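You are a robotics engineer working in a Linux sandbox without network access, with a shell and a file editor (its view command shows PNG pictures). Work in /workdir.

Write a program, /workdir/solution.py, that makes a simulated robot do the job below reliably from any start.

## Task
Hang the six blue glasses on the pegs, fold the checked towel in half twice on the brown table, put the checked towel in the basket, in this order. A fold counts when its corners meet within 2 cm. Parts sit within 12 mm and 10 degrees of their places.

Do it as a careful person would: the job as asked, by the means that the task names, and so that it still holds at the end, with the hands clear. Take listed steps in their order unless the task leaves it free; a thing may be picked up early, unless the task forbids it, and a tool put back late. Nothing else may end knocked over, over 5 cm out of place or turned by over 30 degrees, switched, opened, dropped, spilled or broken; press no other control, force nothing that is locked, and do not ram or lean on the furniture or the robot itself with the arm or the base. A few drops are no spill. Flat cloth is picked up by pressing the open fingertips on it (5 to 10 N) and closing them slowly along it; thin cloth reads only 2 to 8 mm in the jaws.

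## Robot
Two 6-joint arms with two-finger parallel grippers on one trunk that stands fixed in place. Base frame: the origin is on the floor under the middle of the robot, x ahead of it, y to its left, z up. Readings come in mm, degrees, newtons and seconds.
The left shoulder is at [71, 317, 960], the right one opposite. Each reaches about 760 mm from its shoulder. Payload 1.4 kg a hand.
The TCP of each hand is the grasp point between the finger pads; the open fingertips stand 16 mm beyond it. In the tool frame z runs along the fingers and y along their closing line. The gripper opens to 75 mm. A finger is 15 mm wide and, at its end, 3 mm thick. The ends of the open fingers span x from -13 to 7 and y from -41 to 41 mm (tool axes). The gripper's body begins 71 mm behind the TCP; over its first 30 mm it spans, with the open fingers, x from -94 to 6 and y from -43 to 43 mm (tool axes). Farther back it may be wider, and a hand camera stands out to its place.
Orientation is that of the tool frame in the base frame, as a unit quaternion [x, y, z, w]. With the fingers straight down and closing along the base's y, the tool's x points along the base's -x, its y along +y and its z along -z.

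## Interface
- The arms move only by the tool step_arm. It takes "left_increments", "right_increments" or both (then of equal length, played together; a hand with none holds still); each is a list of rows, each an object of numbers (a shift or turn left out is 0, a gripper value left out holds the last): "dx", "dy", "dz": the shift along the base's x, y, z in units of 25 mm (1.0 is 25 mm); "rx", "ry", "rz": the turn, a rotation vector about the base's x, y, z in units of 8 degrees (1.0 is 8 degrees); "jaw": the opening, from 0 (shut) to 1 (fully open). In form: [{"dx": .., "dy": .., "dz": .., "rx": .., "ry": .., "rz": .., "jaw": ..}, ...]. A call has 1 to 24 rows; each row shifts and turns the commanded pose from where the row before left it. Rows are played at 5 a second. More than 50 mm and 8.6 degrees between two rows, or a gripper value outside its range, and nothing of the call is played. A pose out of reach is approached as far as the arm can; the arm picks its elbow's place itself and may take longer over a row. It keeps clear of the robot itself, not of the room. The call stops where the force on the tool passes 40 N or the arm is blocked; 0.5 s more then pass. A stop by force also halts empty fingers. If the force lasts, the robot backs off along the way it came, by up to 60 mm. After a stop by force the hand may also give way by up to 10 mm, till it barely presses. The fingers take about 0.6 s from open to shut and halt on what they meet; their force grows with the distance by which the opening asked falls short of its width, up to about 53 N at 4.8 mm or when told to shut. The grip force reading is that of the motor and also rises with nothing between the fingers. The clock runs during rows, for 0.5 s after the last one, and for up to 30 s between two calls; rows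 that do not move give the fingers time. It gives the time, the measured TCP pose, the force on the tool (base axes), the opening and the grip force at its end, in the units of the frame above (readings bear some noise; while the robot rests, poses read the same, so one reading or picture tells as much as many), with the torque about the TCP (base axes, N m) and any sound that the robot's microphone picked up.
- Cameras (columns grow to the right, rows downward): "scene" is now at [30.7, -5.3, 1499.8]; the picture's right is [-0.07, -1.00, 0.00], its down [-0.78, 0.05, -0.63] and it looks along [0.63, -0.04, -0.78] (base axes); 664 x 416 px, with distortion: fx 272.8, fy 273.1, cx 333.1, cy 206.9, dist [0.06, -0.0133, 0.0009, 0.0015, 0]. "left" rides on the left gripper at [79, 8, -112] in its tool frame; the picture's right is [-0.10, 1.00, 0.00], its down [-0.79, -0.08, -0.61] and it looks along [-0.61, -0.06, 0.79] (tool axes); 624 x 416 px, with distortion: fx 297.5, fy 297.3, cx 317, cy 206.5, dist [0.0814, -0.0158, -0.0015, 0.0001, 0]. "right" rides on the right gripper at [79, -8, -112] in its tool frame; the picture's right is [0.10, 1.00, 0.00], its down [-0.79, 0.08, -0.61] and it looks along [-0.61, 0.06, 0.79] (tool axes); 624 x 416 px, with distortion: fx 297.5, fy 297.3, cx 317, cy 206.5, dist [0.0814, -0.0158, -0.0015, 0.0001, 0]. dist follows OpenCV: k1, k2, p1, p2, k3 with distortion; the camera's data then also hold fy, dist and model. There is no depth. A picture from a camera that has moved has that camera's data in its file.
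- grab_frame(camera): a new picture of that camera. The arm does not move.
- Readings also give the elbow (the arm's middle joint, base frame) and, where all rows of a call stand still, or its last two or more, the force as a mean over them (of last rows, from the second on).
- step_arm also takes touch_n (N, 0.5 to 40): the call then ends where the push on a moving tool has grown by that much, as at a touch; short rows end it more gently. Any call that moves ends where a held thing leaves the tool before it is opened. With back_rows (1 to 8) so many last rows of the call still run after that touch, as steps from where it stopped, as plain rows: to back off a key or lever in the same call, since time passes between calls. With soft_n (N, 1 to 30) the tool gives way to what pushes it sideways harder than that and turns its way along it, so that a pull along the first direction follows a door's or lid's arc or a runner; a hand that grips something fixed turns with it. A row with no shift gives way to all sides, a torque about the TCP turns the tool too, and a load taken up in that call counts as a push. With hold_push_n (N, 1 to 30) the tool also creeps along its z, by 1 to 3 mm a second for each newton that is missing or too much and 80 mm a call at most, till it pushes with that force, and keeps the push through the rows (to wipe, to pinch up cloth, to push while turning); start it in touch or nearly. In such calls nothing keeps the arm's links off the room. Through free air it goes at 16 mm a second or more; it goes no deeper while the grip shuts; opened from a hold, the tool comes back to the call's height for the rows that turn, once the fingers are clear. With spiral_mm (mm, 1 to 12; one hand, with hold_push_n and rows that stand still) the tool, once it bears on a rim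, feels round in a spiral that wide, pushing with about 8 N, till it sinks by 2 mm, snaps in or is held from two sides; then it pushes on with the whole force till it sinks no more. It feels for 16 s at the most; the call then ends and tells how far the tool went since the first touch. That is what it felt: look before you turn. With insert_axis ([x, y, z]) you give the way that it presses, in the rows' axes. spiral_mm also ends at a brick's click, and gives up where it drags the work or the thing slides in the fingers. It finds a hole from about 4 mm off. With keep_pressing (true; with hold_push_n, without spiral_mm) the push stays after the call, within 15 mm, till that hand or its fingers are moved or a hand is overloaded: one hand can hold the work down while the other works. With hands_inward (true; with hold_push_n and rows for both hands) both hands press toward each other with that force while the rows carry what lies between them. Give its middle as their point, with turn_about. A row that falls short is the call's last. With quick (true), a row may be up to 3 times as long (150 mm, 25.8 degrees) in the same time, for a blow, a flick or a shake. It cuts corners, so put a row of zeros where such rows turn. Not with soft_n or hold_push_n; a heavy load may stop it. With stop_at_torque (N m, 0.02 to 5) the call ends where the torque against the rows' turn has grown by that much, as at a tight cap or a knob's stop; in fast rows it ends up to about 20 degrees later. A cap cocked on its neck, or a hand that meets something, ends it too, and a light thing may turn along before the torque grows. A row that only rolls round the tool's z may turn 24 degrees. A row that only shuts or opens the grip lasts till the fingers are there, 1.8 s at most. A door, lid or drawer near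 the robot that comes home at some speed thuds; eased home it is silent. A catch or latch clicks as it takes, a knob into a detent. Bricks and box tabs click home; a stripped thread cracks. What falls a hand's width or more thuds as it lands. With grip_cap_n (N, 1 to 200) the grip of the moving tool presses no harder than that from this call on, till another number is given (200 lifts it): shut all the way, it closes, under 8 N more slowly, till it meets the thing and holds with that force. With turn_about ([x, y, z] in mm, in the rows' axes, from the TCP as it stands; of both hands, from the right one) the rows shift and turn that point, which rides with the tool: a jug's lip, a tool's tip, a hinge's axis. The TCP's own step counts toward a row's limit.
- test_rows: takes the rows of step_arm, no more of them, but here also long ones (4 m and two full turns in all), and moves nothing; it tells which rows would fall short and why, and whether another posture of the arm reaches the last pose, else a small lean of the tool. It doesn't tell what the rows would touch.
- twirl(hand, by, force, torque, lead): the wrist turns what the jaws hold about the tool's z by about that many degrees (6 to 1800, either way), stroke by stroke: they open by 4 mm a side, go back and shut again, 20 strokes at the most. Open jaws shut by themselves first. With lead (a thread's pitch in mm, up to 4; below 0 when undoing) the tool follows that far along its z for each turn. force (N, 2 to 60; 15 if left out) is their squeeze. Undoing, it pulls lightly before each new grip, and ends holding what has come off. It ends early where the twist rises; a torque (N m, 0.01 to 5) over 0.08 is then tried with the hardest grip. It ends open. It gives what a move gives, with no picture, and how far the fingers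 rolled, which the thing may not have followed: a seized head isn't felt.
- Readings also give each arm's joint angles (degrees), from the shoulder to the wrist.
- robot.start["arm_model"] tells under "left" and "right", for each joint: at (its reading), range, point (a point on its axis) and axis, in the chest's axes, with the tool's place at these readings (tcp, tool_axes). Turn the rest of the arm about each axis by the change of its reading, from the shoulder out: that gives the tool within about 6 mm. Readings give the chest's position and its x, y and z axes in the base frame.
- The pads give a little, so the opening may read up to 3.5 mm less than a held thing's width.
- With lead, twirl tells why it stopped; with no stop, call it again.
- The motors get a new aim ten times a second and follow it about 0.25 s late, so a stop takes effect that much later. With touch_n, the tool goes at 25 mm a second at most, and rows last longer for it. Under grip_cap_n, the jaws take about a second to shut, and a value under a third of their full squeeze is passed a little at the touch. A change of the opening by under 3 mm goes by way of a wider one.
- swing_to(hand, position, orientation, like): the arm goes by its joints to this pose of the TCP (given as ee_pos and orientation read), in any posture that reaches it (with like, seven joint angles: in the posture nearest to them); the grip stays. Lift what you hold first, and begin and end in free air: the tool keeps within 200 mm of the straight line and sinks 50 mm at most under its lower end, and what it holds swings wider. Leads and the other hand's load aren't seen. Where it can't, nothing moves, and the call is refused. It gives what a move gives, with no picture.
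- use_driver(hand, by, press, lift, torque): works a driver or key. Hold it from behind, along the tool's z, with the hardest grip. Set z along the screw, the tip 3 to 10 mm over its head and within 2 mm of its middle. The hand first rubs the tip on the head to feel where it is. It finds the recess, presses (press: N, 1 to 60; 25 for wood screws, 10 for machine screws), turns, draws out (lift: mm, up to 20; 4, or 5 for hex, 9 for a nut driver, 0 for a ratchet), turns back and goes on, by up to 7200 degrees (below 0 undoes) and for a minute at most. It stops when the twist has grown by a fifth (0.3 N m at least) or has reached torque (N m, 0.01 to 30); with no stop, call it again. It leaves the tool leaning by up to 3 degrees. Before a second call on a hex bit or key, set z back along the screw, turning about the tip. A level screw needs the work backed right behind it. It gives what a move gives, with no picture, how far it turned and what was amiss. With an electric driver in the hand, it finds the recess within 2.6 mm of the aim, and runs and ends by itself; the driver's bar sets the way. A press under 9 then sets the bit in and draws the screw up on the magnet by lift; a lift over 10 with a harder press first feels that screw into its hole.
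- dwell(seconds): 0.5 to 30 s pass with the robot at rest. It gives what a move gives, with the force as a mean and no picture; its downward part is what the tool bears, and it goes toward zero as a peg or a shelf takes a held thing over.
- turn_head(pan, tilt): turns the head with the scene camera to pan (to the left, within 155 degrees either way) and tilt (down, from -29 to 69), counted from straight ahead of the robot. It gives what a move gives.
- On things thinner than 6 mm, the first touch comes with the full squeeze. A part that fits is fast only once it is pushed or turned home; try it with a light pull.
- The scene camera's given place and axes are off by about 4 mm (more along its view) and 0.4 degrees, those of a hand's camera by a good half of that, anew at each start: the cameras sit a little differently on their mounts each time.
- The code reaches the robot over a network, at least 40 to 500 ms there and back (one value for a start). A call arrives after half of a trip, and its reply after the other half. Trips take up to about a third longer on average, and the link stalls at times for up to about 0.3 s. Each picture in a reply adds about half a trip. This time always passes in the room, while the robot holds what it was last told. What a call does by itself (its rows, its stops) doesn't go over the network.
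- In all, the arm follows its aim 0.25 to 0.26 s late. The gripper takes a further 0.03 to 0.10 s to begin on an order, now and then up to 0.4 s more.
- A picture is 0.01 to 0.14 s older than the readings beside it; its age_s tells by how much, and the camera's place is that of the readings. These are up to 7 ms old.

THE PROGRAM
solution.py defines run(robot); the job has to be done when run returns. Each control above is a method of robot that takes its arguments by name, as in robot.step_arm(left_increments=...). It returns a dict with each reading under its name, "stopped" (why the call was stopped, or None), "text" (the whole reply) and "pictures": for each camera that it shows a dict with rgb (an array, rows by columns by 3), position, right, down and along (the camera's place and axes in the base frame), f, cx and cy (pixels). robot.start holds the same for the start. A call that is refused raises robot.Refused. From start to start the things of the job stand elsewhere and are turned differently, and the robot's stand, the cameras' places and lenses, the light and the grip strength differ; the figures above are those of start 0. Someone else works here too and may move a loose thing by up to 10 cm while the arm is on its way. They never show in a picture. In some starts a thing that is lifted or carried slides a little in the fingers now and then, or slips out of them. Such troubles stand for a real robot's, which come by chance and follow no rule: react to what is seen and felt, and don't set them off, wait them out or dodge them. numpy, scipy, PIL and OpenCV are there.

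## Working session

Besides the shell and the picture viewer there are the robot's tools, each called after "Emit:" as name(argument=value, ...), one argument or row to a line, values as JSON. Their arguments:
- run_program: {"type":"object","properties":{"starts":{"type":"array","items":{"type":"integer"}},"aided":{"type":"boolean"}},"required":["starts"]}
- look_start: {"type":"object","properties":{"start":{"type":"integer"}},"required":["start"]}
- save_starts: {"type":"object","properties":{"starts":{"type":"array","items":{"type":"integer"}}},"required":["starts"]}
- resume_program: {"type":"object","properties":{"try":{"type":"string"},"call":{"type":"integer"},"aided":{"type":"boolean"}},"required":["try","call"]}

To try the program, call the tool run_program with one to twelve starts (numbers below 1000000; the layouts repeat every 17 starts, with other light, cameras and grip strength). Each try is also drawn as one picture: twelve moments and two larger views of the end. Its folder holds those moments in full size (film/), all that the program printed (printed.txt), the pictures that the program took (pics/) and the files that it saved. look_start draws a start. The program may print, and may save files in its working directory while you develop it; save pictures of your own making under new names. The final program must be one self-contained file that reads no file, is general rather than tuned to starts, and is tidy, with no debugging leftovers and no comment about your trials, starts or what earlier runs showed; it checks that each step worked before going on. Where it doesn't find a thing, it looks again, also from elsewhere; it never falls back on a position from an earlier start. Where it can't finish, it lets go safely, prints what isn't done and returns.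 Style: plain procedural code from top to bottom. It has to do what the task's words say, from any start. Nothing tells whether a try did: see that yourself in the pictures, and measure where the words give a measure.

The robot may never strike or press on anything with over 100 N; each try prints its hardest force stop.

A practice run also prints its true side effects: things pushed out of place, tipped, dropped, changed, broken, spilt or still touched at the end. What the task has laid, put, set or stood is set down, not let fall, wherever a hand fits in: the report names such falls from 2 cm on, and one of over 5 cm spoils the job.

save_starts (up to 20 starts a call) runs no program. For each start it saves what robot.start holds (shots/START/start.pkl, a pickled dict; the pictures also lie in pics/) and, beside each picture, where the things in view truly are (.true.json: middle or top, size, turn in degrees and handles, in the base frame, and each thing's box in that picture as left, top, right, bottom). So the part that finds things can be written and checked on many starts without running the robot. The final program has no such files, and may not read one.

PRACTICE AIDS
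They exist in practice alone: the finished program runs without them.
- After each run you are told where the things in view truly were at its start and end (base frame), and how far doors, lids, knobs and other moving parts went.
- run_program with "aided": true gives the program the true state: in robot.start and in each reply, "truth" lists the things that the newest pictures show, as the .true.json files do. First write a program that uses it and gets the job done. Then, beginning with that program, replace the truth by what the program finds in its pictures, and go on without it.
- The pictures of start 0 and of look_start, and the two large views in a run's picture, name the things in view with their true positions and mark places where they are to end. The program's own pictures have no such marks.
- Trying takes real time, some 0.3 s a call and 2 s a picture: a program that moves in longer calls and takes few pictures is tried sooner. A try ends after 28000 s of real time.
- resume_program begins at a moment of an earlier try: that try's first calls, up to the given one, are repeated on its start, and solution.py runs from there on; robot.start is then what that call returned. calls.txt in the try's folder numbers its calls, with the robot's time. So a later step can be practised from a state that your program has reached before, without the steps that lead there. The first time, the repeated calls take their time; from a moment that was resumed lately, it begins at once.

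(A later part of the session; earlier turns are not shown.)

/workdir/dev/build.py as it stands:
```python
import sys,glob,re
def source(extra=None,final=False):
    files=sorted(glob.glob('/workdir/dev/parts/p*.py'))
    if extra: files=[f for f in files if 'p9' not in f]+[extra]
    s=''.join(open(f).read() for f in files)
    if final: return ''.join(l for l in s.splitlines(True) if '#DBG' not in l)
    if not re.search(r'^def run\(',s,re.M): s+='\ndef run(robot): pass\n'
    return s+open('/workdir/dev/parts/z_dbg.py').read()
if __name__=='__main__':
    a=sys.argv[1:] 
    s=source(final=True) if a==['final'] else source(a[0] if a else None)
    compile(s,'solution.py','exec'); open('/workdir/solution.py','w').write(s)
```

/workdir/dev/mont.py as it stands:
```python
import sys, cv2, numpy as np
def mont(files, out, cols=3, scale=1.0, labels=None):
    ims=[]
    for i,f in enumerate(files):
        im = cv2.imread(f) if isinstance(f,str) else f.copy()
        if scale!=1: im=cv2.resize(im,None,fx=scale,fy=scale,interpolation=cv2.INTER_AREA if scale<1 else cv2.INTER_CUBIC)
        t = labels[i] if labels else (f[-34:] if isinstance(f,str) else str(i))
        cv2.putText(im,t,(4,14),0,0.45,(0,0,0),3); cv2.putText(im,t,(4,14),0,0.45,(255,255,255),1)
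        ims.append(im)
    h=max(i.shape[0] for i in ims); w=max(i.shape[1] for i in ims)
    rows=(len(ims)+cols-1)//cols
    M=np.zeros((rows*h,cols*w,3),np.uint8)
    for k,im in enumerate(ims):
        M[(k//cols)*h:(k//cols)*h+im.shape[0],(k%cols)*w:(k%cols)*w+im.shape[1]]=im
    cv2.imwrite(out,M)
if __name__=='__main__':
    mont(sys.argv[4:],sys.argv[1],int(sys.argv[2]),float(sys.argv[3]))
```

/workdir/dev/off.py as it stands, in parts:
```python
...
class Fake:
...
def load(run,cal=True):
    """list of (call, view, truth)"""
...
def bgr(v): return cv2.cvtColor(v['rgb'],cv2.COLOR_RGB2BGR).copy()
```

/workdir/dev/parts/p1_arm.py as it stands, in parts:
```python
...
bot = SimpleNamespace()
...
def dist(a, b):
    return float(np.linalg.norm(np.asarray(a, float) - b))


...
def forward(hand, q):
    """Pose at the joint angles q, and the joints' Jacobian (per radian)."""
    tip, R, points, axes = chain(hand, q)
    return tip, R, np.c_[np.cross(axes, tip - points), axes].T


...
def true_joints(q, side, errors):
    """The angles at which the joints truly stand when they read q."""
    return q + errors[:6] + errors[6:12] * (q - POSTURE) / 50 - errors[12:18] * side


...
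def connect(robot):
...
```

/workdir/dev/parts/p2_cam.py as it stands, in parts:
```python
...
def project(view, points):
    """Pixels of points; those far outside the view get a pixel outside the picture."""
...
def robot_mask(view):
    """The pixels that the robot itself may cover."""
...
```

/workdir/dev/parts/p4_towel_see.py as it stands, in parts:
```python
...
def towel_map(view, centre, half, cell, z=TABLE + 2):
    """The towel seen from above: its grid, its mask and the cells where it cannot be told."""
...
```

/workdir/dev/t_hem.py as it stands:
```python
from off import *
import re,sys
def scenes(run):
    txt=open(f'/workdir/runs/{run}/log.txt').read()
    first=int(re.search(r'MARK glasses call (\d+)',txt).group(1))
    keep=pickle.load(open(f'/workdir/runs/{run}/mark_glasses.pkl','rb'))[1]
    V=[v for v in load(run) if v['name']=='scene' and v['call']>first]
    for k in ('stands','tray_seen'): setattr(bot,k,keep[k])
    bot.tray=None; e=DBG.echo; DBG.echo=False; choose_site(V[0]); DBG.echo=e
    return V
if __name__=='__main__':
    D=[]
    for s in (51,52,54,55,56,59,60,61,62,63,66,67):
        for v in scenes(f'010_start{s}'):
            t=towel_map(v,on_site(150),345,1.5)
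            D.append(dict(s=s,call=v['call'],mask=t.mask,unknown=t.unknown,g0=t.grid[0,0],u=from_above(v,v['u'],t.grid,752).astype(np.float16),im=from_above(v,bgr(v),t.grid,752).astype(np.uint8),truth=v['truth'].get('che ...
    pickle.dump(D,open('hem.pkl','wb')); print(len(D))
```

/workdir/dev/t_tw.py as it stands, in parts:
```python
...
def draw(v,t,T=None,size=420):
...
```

View /workdir/dev/m1.png

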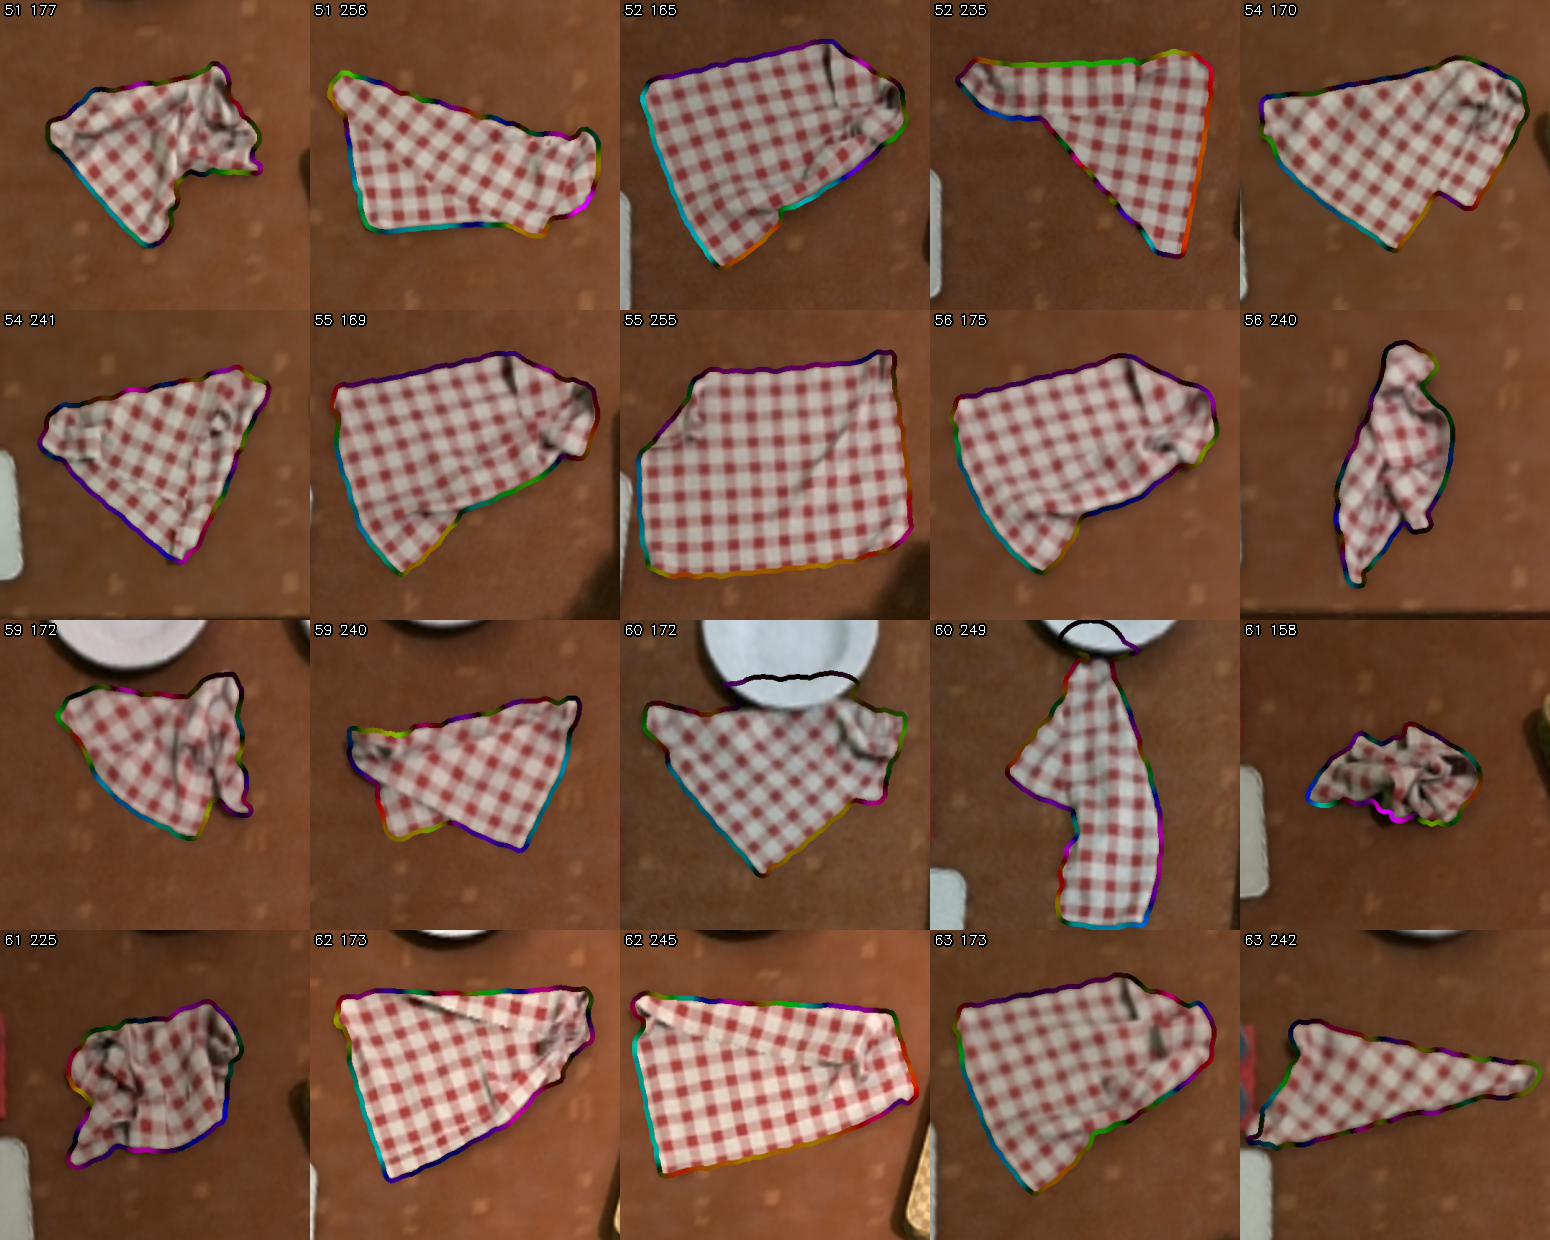

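```bash
cd /workdir; for s in 52 55 59 61 63 51; do echo "== $s"; awk '/MARK glasses/{f=1} f' runs/010_start$s/log.txt | grep -B2 -E 'MISS (stopped|an arm)' | grep -vE '^--|look|MISS|TRY|^tip' | sed -e 's/real=[0-9]* //; s/(the readings.*measured one//; s/; the commanded pose is now the measured one//; s/held\[[^]]*\]//g; s/rot\[[^]]*\]//g; s/  */ /g' | cut -c1-330 | head -7; done
```

```text
== 52
 [173] t=294.9 l:[361.4 185.5 754.2] off[-1.2 -0.3 4.2] F[-0.1, 0.4, 15.1] w6.6/9.0 r:[570.8 -31.1 742.9] off[-6.5 6.1 -7.1] F[-3.0, -1.0, 9.1] w3.1/14.0
 [174] t=297.1 stopped in row 7 (left hand): the held thing left the tool l:[366.2 183.7 771. ] off[ 3.6 -2.1 -3. ] F[0.5, -0.4, 1.2] w0.0/33.2 r:[574.4 -33.6 760.5] off[ -2.9 3.5 -13.5] F[1.8, 1.3, 1.2] w2.7/11.9
== 55
 [194] t=301.7 l:[357.9 74.3 751.7] off[ 2.5 -0.7 1.7] F[0.2, 0.5, 12.9] w0.0/38.7 r:[ 422.2 -227.3 747.9] off[-1. -1.4 -2.1] F[-1.4, -0.3, 10.0] w4.0/9.0
 [195] t=303.8 stopped in row 7 (left hand): the held thing left the tool l:[357. 74.8 769.5] off[ 1.6 -0.2 -4.5] F[0.2, 0.6, -0.2] w0.0/38.1 r:[ 423.7 -225.8 768.9] off[ 0.5 0. -5.1] F[0.1, 0.6, 0.6] w2.0/50.1
SHORT right [ 612.7 -202.1 766. ] 8.49 [ 10. 77.7 24. 64.3 80. -41.2]
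 [276] t=456.9 stopped in row 8 (right hand): the force on the tool passed its limit at 40 N l:[593.7 90.9 760.6] off[-1.2 2.5 -5.4] F[-6.5, 3.2, -0.1] w42.2/0.0 r:[ 595.1 -207.2 787.5] off[-17.6 -5.1 21.5] F[-20.1, -3.6, 2.8] w42.2/0.0
 [287] t=475.3 l:[601.8 86.8 769.9] off[4.5 0.1 3.9] F[1.0, 0.5, 1.5] w41.9/0.0 r:[ 610.8 -207.3 782.4] off[12.5 3.3 16.4] F[-11.4, -1.5, 4.8] w41.6/0.0
 [288] t=476.9 stopped in row 3 (right hand): the force on the tool passed its limit at 40 N l:[592.3 90.7 752.7] off[ -5. 4. -13.3] F[-1.7, 0.6, 1.3] w41.9/0.0 r:[ 577.5 -213.3 744. ] off[-20.8 -2.7 -22. ] F[5.8, 1.0, 0.7] w41.6/0.1
== 59
 [178] t=269.8 r:[521.2 77.1 753. ] off[-10.4 -6.1 -13. ] F[-9.9, -5.9, -0.5] w42.2/0.0
 [179] t=271.1 stopped in row 3 (right hand): the force on the tool passed its limit at 40 N l:[685.5 237.4 762.8] off[ 2.7 0.7 12.8] F[-0.5, 0.5, -0.1] w41.4/0.0 r:[517.6 75.6 744.5] off[-14. -7.6 -5.5] F[1.6, 1.4, 0.0] w42.2/0.0
 [191] t=293.5 l:[681. 237. 767.5] off[-1.6 0.4 1.5] F[-0.6, 1.7, 0.8] w41.4/0.1 r:[524.5 75.4 759.6] off[-6.6 -3.2 -6.4] F[-29.9, -17.4, 4.3] w42.2/0.1
 [192] t=294.2 stopped in row 1 (right hand): the force on the tool passed its limit at 40 N r:[514.9 70.3 744.6] off[-16.2 -8.3 -21.4] F[0.4, 0.5, 0.5] w42.2/0.0
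 [207] t=322.0 r:[ 249.7 -428.5 1000.4] off[-1.3 1.5 -1.9] F[2.0, 0.1, 2.4] w49.8/0.1
 [208] t=323.6 left hand out of reach, approached as far as the arm can: row 5 (row 5: the arm can't take that pose from this posture; short by 12.0 mm and 0.0 degre l:[597.7 23.7 918. ] off[ 257.7 -111.3 -252. ] F[-0.8, 1.4, -0.6] w3.0/14.6
== 61
 [202] t=314.0 l:[619.6 154.8 778.1] off[-18.2 -0.6 -13.9] F[-36.7, 7.7, -2.8] w49.8/0.1 r:[654.7 -45.2 779.5] off[ -4.4 1.4 -12.5] F[-0.5, 0.1, -2.4] w49.8/0.1
 [203] t=314.7 stopped in row 1 (left hand): the arm was blocked (hand on something outside) l:[615.8 154.9 776.6] off[-22. -0.5 -75.4] F[3.9, -1.2, 1.1] w49.8/0.1 r:[653.2 -45.8 779.7] off[ -5.9 0.8 -72.3] F[-0.1, 1.0, 0.4] w49.8/0.0
 [217] t=336.8 l:[637.7 147.9 747.8] off[-0.8 -0.4 -2.2] F[0.0, 0.1, 9.0] w41.8/0.0 r:[684.2 -52.7 749.6] off[-1.3 0.5 -0.4] F[1.1, -0.4, 10.4] w41.4/0.0
 [218] t=339.7 stopped in row 9 (right hand): the arm was blocked l:[638.5 143. 752.2] off[-0.1 -5.2 2.2] F[-2.0, 0.5, 3.2] w6.8/31.9 r:[684.7 -41. 753. ] off[-0.7 12.1 3. ] F[-0.9, 0.7, 2.5] w3.8/6.5
 [231] t=360.6 l:[640.5 144.3 748.2] off[ 0. -0.9 -1.8] F[-1.4, 1.7, 7.7] w41.8/0.0 r:[674.3 -47.2 750.3] off[0.8 3.1 0.3] F[-2.1, -0.7, 10.4] w41.4/0.1
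 [232] t=363.4 stopped in row 9 (right hand): the arm was blocked l:[638.9 135.8 751.7] off[-1.6 -9.4 1.7] F[-3.1, -0.1, 2.6] w4.2/10.0 r:[677.7 -38.3 754.6] off[ 4.1 12. 4.6] F[-0.5, 0.3, 3.8] w8.0/42.1
== 63
 [181] t=325.9 l:[369.1 91. 752.8] off[ 1. -0.5 2.8] F[0.2, 0.1, 14.1] w2.6/11.5 r:[ 587.9 -123.8 753.5] off[4.7 3.4 3.5] F[-3.4, -2.4, 7.9] w4.9/14.3
 [182] t=328.3 stopped in row 7 (left hand): the held thing left the tool l:[369.5 91.4 772.3] off[ 1.5 -0.1 -1.7] F[-0.5, 1.1, 0.2] w0.5/0.1 r:[ 584.1 -126.1 778.3] off[0.9 1.1 4.3] F[-0.8, -0.5, 0.4] w4.7/12.9
 [254] t=499.6 l:[574.3 141.4 771.3] off[ 7.3 -6. 9.3] F[-1.7, -0.2, -0.5] w3.4/9.0 r:[ 565.4 -124.4 763.3] off[-1.6 3. 1.3] F[-2.3, 0.2, 0.4] w3.4/8.6
 [255] t=501.9 stopped in row 7 (left hand): the force on the tool passed its limit at 40 N l:[568.9 144.9 750.4] off[ 1.9 -2.5 -11.6] F[2.3, -1.6, 1.7] w49.9/0.0 r:[ 565. -126.7 761.1] off[-2. 0.8 -0.9] F[-1.4, -0.5, -0.1] w49.9/0.1
 [277] t=541.0 l:[488.9 205.5 773.9] off[ 0.9 3.2 23.9] F[-5.8, -5.9, 20.9] w56.7/0.1
 [278] t=543.6 stopped in row 9 (left hand): the force on the tool passed its limit at 40 N l:[485.1 208.6 752.7] off[-2.9 6.3 2.7] F[-0.4, -1.8, 4.8] w0.0/0.0
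== 51
 [204] t=407.2 l:[483.6 162.8 754.3] off[12. -4.6 4.3] F[1.3, -1.0, 12.6] w4.0/9.0 r:[665.3 -31.1 742.5] off[-2.2 -2.3 -7.5] F[1.6, 0.4, 8.4] w0.7/3.4
 [205] t=409.2 stopped in row 6 (right hand): the held thing left the tool l:[477.2 165.2 756.9] off[ 5.7 -2.2 -17.1] F[0.9, -0.6, 0.2] w2.0/53.4 r:[673.8 -28.5 771.6] off[ 6.3 0.3 -2.4] F[-0.1, 0.2, 0.3] w0.2/0.1
 [249] t=511.3 l:[691.6 214.4 747.7] off[-2.2 0.7 -2.3] F[-7.0, 2.1, 9.4] w56.9/0.1
 [250] t=513.9 stopped in row 8 (left hand): the force on the tool passed its limit at 40 N l:[693.4 213.2 750.4] off[-0.4 -0.5 0.4] F[0.1, 0.5, 2.9] w0.0/0.0
SHORT left [686.6 27.7 790.9] 5.62 [ 28.9 81.1 24. 29.5 117.3 25.5]
 [301] t=632.2 left hand out of reach, approached as far as the arm can: row 2 (row 2: the arm would meet the other arm; short by 33.0 mm and 1.0 degrees) l:[669.5 28.8 764.9] off[ 20.5 7.1 -43. ] F[-2.9, 1.2, -1.8] w57.2/0.1
```

```bash
cd /workdir/dev; cat > t_miss.py <<'E'
from t_hem import *
import t_tw
ims=[];labs=[]
for s in (51,52,56,59,61,62,66):
    run=f'010_start{s}'; L=open(f'/workdir/runs/{run}/log.txt').read().split('\n'); calls=[]
    for i,l in enumerate(L):
        if 'not where it was' in l:
            j=i-1; 
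            while 'look' not in L[j]: j-=1
            c=int(re.search(r'\[(\d+)\]',L[j]).group(1)); 
            calls.append(c if (j<i-1 or 'look' not in L[j-1]) else c-1)
    scenes(run); V=load(run)
    for v in V:
        if v['call'] in calls[:2]:
            p,R,_=forward(v['name'],true_joints(v['joints'][v['name']],0,bot.arm[v['name']].errors))
            t=towel_map(v,(p+90*R[:,2])[:2],130,1.0)
            ims+=[cv2.resize(bgr(v),(450,300)),np.pad(t_tw.draw(v,t,size=300),((0,0),(0,150),(0,0)))]; labs+=[f"{s} {v['call']} {v['name']}",'']
mont(ims,'m1.png',4,0.85,labs)
E
python3 t_miss.py
```

```text
(no output)
```

View /workdir/dev/m1.png

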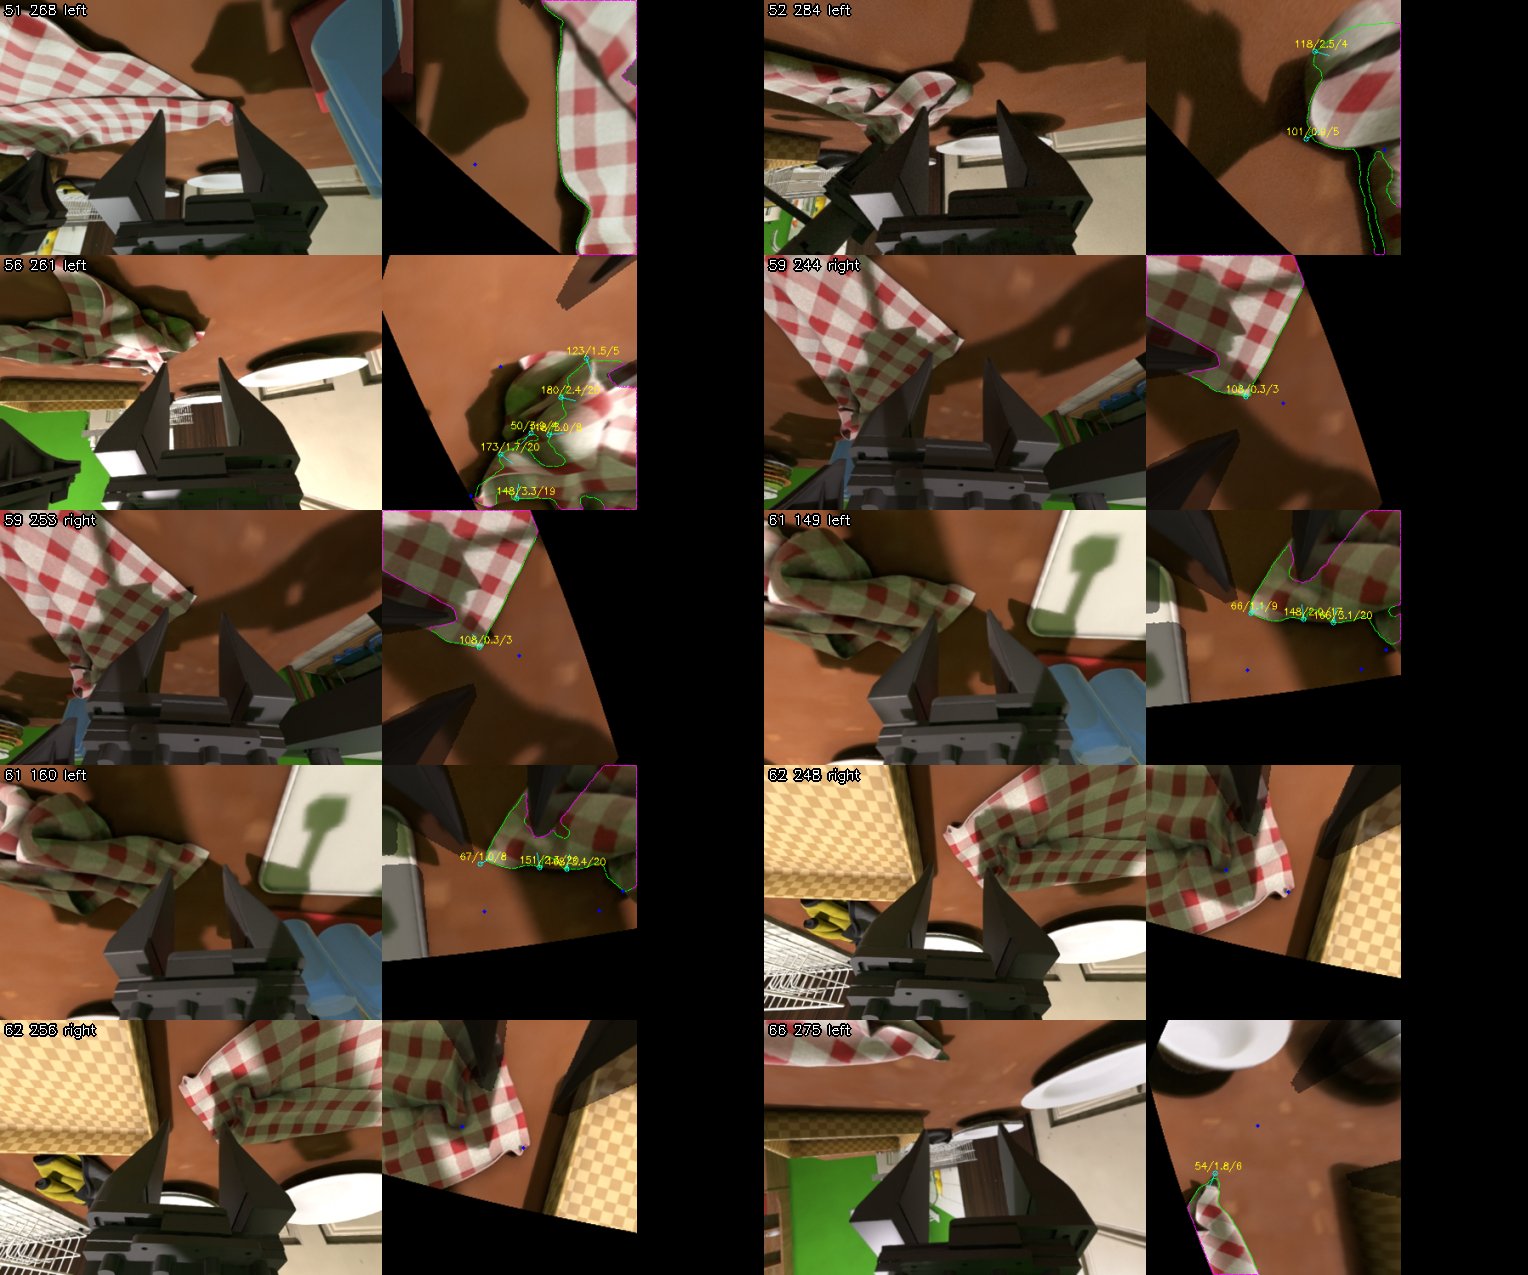

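```bash
cd /workdir; grep -A3 calib runs/010_start61/log.txt | cut -c1-260; awk '/MARK glasses/{f=1} f' runs/010_start61/log.txt | head -22 | cut -c1-330; echo; grep -A3 calib runs/010_start59/log.txt | cut -c1-260; grep -B6 -A3 -m1 'not where it was' runs/010_start59/log.txt | cut -c1-330;  grep -B6 -A1 -m1 'not where it was' runs/010_start62/log.txt | cut -c1-330
```

```text
calib [(60, 1.12), (88, 0.97)] 212 55 
 [-0.4  2.4 -3.4  6.2  0.6 -3.6 -0.7 -0.2  0.2 -0.1  0.4 -0.3  0.1  0.   0.   0.2  0.4  0.1 -0.   0.8 -0.2 -0.1  0.  -0. ] 
 [ 1.  -1.1  0.9 -0.3  1.5  1.   0.2  0.4 -0.1 -0.3  0.4  0.   0.1  0.  -0.   0.1  0.3  0.   1.2 -0.  -0.5  0.1 -0.   0. ] [-0.  -0.1 -3.6  0.4  0.3 -0. ]
   [28] t=32.9 real=75   l:[ 248.9  429.5 1000.5] off[-1.1 -0.5  0.5] rot[ 0.2 -0.  -0.5] held[-0.2 -0.6  0.9  0.8 -0.7 -0.4] F[2.1, 1.1, 1.1] w74.9/0.0 r:[ 251.5 -430.3 1004.2] off[ 1.5 -0.3  4.2] rot[-0.3 -0.3  0.2] held[-0.4 -1.  -0.1  0.6 -0.8 -0.8] F[0.4,
MARK glasses call 146
   [147] look scene [[510, 39, 751], [524, -77, 763], [530, 14, 813], [509, 156, 751]] 0.21 824.0
tray [447.6 350.    4.4] 0.85
basket [ 527.6 -322.2  -67.7] 0.82
site 314.0 [368.8  25. ] 6 2.52
frame 232.86 137.69 area 0.23 filled 0.68 -11.16
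places [([467.0, -40.0], 114, 0.31), ([530.0, -84.0], 112, 0.28), ([608.0, 14.0], 113, 0.18), ([595.0, 88.0], 106, 0.51), ([502.0, 160.0], 62, 0.16), ([473.0, 35.0], 155, 0.0)]
pair 1.17 0
   [148] t=214.2 real=409   l:[533.9 133.6 841.7] off[27.2 -6.1  1.7] rot[-2.2 -6.3  0.2] held[ 0.6  1.8 -1.5  7.2  0.2  1. ] F[-7.3, 1.9, -1.0] w41.8/0.0 r:[509.7 -58.  839. ] off[-0.6  2.1  0.4] rot[ 0.4  0.1 -0.3] held[ 0.1  0.8 -0.6  0.8 -0.2  0.2] F[-4.1, -2.5, -0.5] w42.2/0.1
   [149] look left [[510, 39, 751], [524, -77, 763], [530, 14, 813], [509, 156, 751]] 0.21 824.0
   [150] look right [[510, 39, 751], [524, -77, 763], [530, 14, 813], [509, 156, 751]] 0.21 824.0
MISS the towel is not where it was
   [151] t=216.7 real=421   l:[553.6 126.4 815.8] off[ 47.  -13.2 -24.2] rot[-3.3 -9.5  0.6] held[ 0.5 -0.  -3.8 14.7  0.2  0.5] F[-24.9, 7.2, -6.5] w49.8/0.1 r:[508.9 -58.7 842.1] off[-1.4  1.4  3.4] rot[ 0.2  0.1 -0.3] held[ 0.1  0.9 -0.1  0.1 -0.3  0.2] F[1.4, 0.0, 1.0] w49.8/0.0
SHORT left [506.6 139.6 870. ] 5.16 [16.8 66.1 24.  88.2 89.9 29.5]
   [152] t=217.9 real=424   l:[532.9 132.7 821.2] off[ 26.3  -7.  -48.8] rot[-2.  -5.7  0.6] held[ 0.4 -3.  -7.6 14.  -0.   0.6] F[-29.0, 10.1, -9.3] w49.8/0.1 r:[507.8 -59.  861.7] off[-2.5  1.1 -6.9] rot[ 0.8 -0.8 -0.3] held[ 0.1 -0.6 -3.3  2.6 -0.3  0.2] F[-0.2, -0.2, -0.6] w49.8/0.0
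   [153] t=218.8 real=425 stopped in row 2 (left hand): the force on the tool passed its limit at 40 N (the readings are from after the stop); the commanded pose is now the measured one  l:[530.2 133.7 823.2] off[  23.5   -5.9 -106.8] rot[1.7 4.3 0.7] held[  0.1 -17.1   7.1   4.4  -1.3  -0.6] F[4.8, -1.6, 0.3] w49.8/0.1 r:[507.1
   [154] t=223.0 real=430   l:[ 260.4  428.6 1015.9] off[10.4 -1.4 15.9] rot[ 0.7 -3.1 -0.8] held[-1.  -0.6  3.3  0.8  0.3 -1.4] F[2.2, 0.9, 1.7] w49.8/0.0 r:[ 249.8 -430.4  996.6] off[-0.2 -0.4 -3.4] rot[-0.2  0.5  0.3] held[-0.5 -1.1 -1.6  1.5 -1.2 -0.6] F[1.0, 1.7, -2.0] w49.8/0.0
swing
   [155] t=223.8 real=432   l:[ 254.9  428.6 1007.6] off[0. 0. 0.] rot[0. 0. 0.] held[-0.5  0.4  1.3 -0.1  1.   0. ] F[0.0, 0.0, 1.6] w49.8/0.1
swing
   [156] t=224.5 real=432   r:[ 249.7 -429.8  996.5] off[0. 0. 0.] rot[0. 0. 0.] held[-0.1 -0.2 -0.4  0.5  0.2  0.6] F[-0.3, 0.4, -0.9] w49.8/0.1
   [157] t=226.1 real=434   l:[ 251.1  428.7 1001.3] off[ 1.1 -1.3  1.3] rot[ 0.2 -0.4 -0.7] held[-0.5 -0.6  1.  -0.9  0.7 -0.5] F[2.0, 0.4, 1.6] w49.8/0.1

calib [(78, 0.57), (83, 1.76)] 256 78 
 [ 0.7 -0.  -0.2  1.3  1.1 -1.6  0.  -0.  -0.1  0.   0.1  0.1  0.1  0.   0.   0.1  0.2  0.1 -0.2 -0.  -0.4 -0.  -0.  -0. ] 
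 [-0.4  1.4 -1.1  3.7 -0.6  0.7 -0.3  0.1 -0.3 -0.5  0.8 -0.5  0.1  0.1  0.   0.   0.3 -0.1 -0.6  0.6  0.1 -0.   0.  -0. ] [-3.1  2.4 -4.6  0.4  0.  -0.3]
   [28] t=33.8 real=72   l:[ 251.1  428.9 1001. ] off[ 1.1 -1.1  1. ] rot[ 0.4 -0.3 -0.4] held[-0.8 -0.6  0.8  1.2 -1.  -0.9] F[1.6, -0.1, 0.5] w74.9/0.0 r:[ 251.3 -428.  1001.8] off[1.3 2.  1.8] rot[-0.5 -0.2  0.4] held[-1.2 -0.7 -0.9  0.5 -1.3 -1.2] F[0.2, 1
   [241] t=396.1 real=1041   l:[570.1 292.2 836.8] off[-0.8  0.  -1.8] rot[-0.1  0.1 -0.2] held[ 0.2  1.5 -2.3  1.7 -0.6 -0.7] F[-0.3, -0.2, 0.4] w42.2/0.0 r:[468.1  37.5 844.1] off[3.8 3.3 7.1] rot[ 1.2 -1.1  0.2] held[ 0.3  1.1  0.4  0.9 -0.5 -0.6] F[-3.7, -3.8, 0.2] w42.6/0.0
   [242] t=396.9 real=1042   l:[569.7 291.9 836.4] off[-1.2 -0.3 -2.3] rot[-0.2  0.2 -0.2] held[ 0.2  1.5 -2.4  1.7 -0.5 -0.7] F[1.9, 0.0, 0.3] w42.2/0.1 r:[471.7  40.4 837.8] off[7.4 6.2 0.8] rot[ 1.5 -1.6  0.3] held[ 0.3  0.3  0.5  2.2 -0.5 -0.5] F[-3.4, -2.2, -0.2] w42.6/0.0
   [243] look left [[612, 10, 751], [458, 240, 753], [563, 207, 793], [445, 57, 751]] 0.38 813.0
   [244] look right [[612, 10, 751], [458, 240, 753], [563, 207, 793], [445, 57, 751]] 0.38 813.0
tip [587.3 272.2] moved [-18.5 -23.7] middle [-10. -16.] cost 9.67
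TRY left opening 42 inset -3 askew 17.66 tilt 10.0 angle 87.04
MISS the towel is not where it was
   [245] t=399.5 real=1048   l:[571.5 291.2 841.5] off[ 0.7 -1.   2.9] rot[-0.4 -0.3 -0.2] held[ 0.2  1.  -0.2  0.5 -0.3 -0.7] F[1.2, 0.6, 1.0] w50.2/0.0 r:[469.8  38.8 823. ] off[  5.5   4.6 -13.9] rot[ 0.7 -0.5  0.3] held[ 0.3 -1.5  0.8  2.3 -0.5 -0.5] F[-11.1, -9.3, -3.2] w50.2/0.1
   [246] t=400.8 real=1049   l:[569.2 290.9 862.8] off[-1.6 -1.2 -5.8] rot[-0.6 -1.2 -0.2] held[ 0.3 -1.  -2.2  2.  -0.1 -0.7] F[-0.9, -1.2, -0.5] w50.2/0.2 r:[476.1  43.8 860.3] off[11.8  9.6 -6.6] rot[ 3.1 -3.6  0.2] held[ 0.3 -3.   1.3  3.8 -0.4 -0.1] F[-2.3, -1.7, -1.9] w50.2/0.1
   [247] t=402.0 real=1051   l:[567.  291.3 928.5] off[-3.8 -0.8 -0.1] rot[-0.5  0.5 -0.3] held[ 0.3 -0.3 -0.3 -0.9  0.3 -0.6] F[4.0, 0.5, 2.7] w50.2/0.1 r:[461.8  32.3 922.3] off[-2.5 -1.9 -4.6] rot[-0.9  1.3  0.3] held[ 0.3 -2.6  3.2 -3.3 -0.5 -0.5] F[3.7, 2.7, 2.3] w50.2/0.1
pair 5.83 0
   [246] t=515.1 real=1301   l:[425.  266.5 839.5] off[ 1.4 -0.2 -0.5] rot[-0.2 -0.   0.3] held[ 0.3  0.7  1.3 -1.  -0.6  0.6] F[0.0, 0.2, 0.9] w41.7/0.1 r:[499.5 -43.7 836.1] off[-4.6  3.3 -0.8] rot[0.1 0.3 0.2] held[-0.3  1.5 -2.1  1.3 -0.6  0.5] F[-5.2, -2.7, -0.8] w41.8/0.0
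   [247] look left [[411, 282, 757], [520, -64, 762], [542, -1, 752], [629, 319, 757]] 0.67 791.0
   [248] look right [[411, 282, 757], [520, -64, 762], [542, -1, 752], [629, 319, 757]] 0.67 791.0
tip [414.6 279.8] moved [ 5.  -3.1] middle [ 14. -12.] cost 8.62
TRY left opening 42 inset -3 askew -14.62 tilt 0.0 angle 83.75
MISS the towel is not where it was
   [249] t=518.8 real=1306   l:[424.3 265.8 838.6] off[ 0.7 -1.  -1.4] rot[-0.2  0.2  0.4] held[ 0.2  0.6  1.2 -1.  -0.6  0.4] F[0.0, 0.2, 0.9] w49.6/0.0 r:[500.4 -44.1 836.6] off[-3.7  2.9 -0.4] rot[ 0.2  0.2 -0. ] held[-0.2  1.5 -2.   1.3 -0.6  0.4] F[-4.3, -2.1, -0.9] w50.0/0.0
```

```bash
cd /workdir/dev; cat > t_lim.py <<'E'
from off import *
for run,h,calls in (('010_start61','left',(148,151,152,202,203)),('010_start59','right',(177,178,179,191,241,242,245,246)),('010_start55','right',(275,276,287,288)),('010_start62','right',(246,249))):
    L=pickle.load(open(f'/workdir/runs/{run}/log.pkl','rb')); connect(Fake(L[0]['r'])); a=bot.arm[h]
    if run.endswith('61'): print(a.range, a.points, a.axes, a.zero, a.tip,sep='\n')
    for e in L:
        if e['call'] in calls and h+'_joint angles' in e['r']:
            r=e['r']; q=np.array(r[h+'_joint angles'])[a.used]; err,side,sent,goal=e['cal'][h]
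            J=forward(h,q)[2]; J[:3]/=1000
            print(run[4:],e['call'],'read',q,'sent',sent,'true',true_joints(q,side,err),'F',r[h+'_contact_force'],'tau',J.T@np.r_[r[h+'_contact_force'],r[h+'_moment']])
E
python3 t_lim.py
```

```text
[[-148.  -88.    2.  -88.    2. -118.]
 [ 173.  118.  175.   88.  178.  118.]]
[[  60.   299.9  919.3]
 [  73.6  314.6  960.2]
 [  81.8  323.5 1223.9]
 [ 252.8  508.8 1225.4]
 [ 280.3  538.7 1151.9]
 [ 253.8  510.  1116.1]]
[[ 0.   0.  -1. ]
 [-0.7  0.7  0. ]
 [-0.7  0.7  0. ]
 [-0.7  0.7  0. ]
 [ 0.7  0.7  0. ]
 [-0.  -0.   1. ]]
[-47.3   2.6 100.8  75.7  90.  -46.8]
[206.3 511.3 968.7]
start61 148 read [17.2 66.6 28.1 74.1 89.  33.2] sent [17.8 68.5 26.4 81.2 89.1 34.1] true [16.5 68.9 24.5 80.  89.7 29.3] F [-7.3, 1.9, -1.0] tau [ 0.5  1.1  1.6  1.7 -0.  -0.3]
start61 151 read [17.3 68.4 30.4 66.6 89.  33.7] sent [17.8 68.5 26.4 81.2 89.1 34.1] true [16.6 70.7 26.8 72.5 89.7 29.7] F [-24.9, 7.2, -6.5] tau [ 1.1  6.2  7.1  6.  -0.1 -0.7]
start61 152 read [17.3 65.8 34.2 69.3 89.  33.7] sent [17.7 62.9 26.4 83.2 88.9 34.2] true [16.6 68.2 30.6 75.2 89.7 29.7] F [-29.0, 10.1, -9.3] tau [ 0.5  8.   9.1  7.3  0.3 -1. ]
start61 202 read [12.9 72.3 32.1 49.3 87.4 21.9] sent [12.5 72.5 26.4 49.9 87.7 21.3] true [12.5 74.6 28.5 55.2 88.3 18.2] F [-36.7, 7.7, -2.8] tau [ 1.4  8.  10.3  9.5 -0.5 -0.6]
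start61 203 read [13.  72.  32.9 49.2 87.4 21.9] sent [12.5 60.1 40.5 43.  87.3 21.4] true [12.6 74.3 29.3 55.5 88.4 18.2] F [3.9, -1.2, 1.1] tau [ 0.1 -1.3 -1.3 -1.1  0.   0.1]
start59 177 read [ 31.5  80.1  25.7  49.3  50.4 -61.5] sent [ 31.8  80.5  23.5  48.6  51.1 -61.7] true [ 30.8  81.5  25.   52.9  48.9 -60.1] F [-3.8, -1.7, -0.1] tau [ 0.7  0.9  1.1  1.  -0.2  0.2]
start59 178 read [ 31.5  79.4  26.9  49.9  50.4 -61.5] sent [ 31.8  78.6  22.6  50.4  51.1 -61.7] true [ 30.8  81.   26.2  53.5  48.9 -60.1] F [-9.9, -5.9, -0.5] tau [ 1.1  2.5  2.9  2.7 -0.4  0.5]
start59 179 read [ 31.2  80.8  26.4  50.2  49.1 -61.9] sent [ 31.8  82.3  23.5  47.   51.  -62.1] true [ 30.5  82.2  25.7  53.8  47.6 -60.6] F [1.6, 1.4, 0.0] tau [ 0.  -0.4 -0.5 -0.5  0.  -0.1]
start59 191 read [ 30.9  78.   29.   48.8  49.2 -63. ] sent [ 31.4  80.4  23.5  49.6  50.8 -62.8] true [ 30.2  79.4  28.2  52.4  47.7 -61.6] F [-29.9, -17.4, 4.3] tau [ 3.2  3.9  6.9  7.5 -1.6  1.5]
start59 241 read [ 40.3  67.8  23.3  76.6  76.8 -64.4] sent [ 40.6  69.   23.5  77.3  76.2 -65. ] true [ 39.5  69.2  22.6  79.9  76.4 -63.1] F [-3.7, -3.8, 0.2] tau [-0.3  0.4  1.   1.3  0.2  0.2]
start59 242 read [ 40.3  68.6  23.2  75.3  76.8 -64.5] sent [ 40.6  69.   23.5  77.3  76.2 -65. ] true [ 39.5  70.   22.5  78.6  76.4 -63.2] F [-3.4, -2.2, -0.2] tau [ 0.2  0.4  0.8  0.9 -0.1  0.2]
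start59 245 read [ 40.3  70.4  22.9  75.2  76.8 -64.5] sent [ 40.6  69.   23.5  77.3  76.2 -65. ] true [ 39.5  71.8  22.2  78.5  76.4 -63.2] F [-11.1, -9.3, -3.2] tau [-0.   3.3  3.8  3.6 -0.   0.6]
start59 246 read [ 40.3  66.4  22.4  75.6  76.9 -64.5] sent [ 40.6  63.5  23.5  79.2  76.4 -64.6] true [ 39.5  67.9  21.7  78.9  76.4 -63.1] F [-2.3, -1.7, -1.9] tau [ 0.1  1.   0.8  0.6 -0.   0.1]
start55 276 read [ 10.8  70.   32.3  58.9  81.6 -43.4] sent [ 10.6  76.6  25.1  56.6  80.3 -43.3] true [ 10.5  72.1  30.   65.4  82.  -40.6] F [-20.1, -3.6, 2.8] tau [-0.   1.8  4.4  5.2  0.1  0.7]
start55 287 read [  9.9  72.1  29.5  56.9  79.6 -44.4] sent [  9.9  76.5  25.1  59.5  79.9 -44.2] true [  9.6  74.2  27.2  63.4  80.1 -41.6] F [-11.4, -1.5, 4.8] tau [ 0.3 -0.8  1.3  2.7 -0.   0.3]
start55 288 read [  9.8  73.5  35.   58.   79.6 -44.5] sent [  9.5  79.7  21.9  61.6  79.9 -44.2] true [  9.5  75.6  32.6  64.2  80.1 -41.7] F [5.8, 1.0, 0.7] tau [ 0.  -1.6 -1.8 -1.5 -0.  -0.2]
start62 246 read [29.2 58.4 45.2 68.1 98.6 52.1] sent [28.9 60.  42.9 69.3 97.9 52.5] true [ 30.2  58.4  45.5  66.3 101.   47.9] F [-5.2, -2.7, -0.8] tau [ 0.2  1.1  1.7  1.5 -0.  -0.2]
start62 249 read [29.1 58.4 45.1 68.1 98.6 52.2] sent [28.9 60.  42.9 69.3 97.9 52.5] true [ 30.1  58.4  45.4  66.3 101.   48. ] F [-4.3, -2.1, -0.9] tau [ 0.2  1.   1.5  1.3 -0.  -0.2]
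```

```bash
cd /workdir/dev; cat > t_ear.py <<'E'
from off import *
import re
ims=[];labs=[]
for s in (55,52,56,62,63,54,66):
    run=f'010_start{s}'; first=int(re.search(r'MARK glasses call (\d+)',open(f'/workdir/runs/{run}/log.txt').read()).group(1)); n=0
    for v in load(run):
        t=v['truth'].get('checked towel')
        if v['name']!='scene' and t and v['call']>first+15:
            c=np.array(t['own_corners'][3]); px=project(v,c); d=dist(c,v['place'])
            if 60<px[0]<560 and 40<px[1]<330 and d<330 and not robot_mask(v)[int(px[1]),int(px[0])] and n<5:
                r=int(45*297/d); im=cv2.getRectSubPix(bgr(v),(2*r,2*r),tuple(px.tolist())); im=cv2.resize(im,(250,250),interpolation=cv2.INTER_CUBIC)
                im=(255*(im/255.)**0.6).astype(np.uint8); cv2.circle(im,(125,125),3,(255,255,0)); ims.append(im); labs.append(f"{s} {v['call']} z{c[2]:.0f}"); n+=1
mont(ims[:24],'m1.png',6,1,labs[:24])
E
python3 t_ear.py
```

```text
(no output)
```

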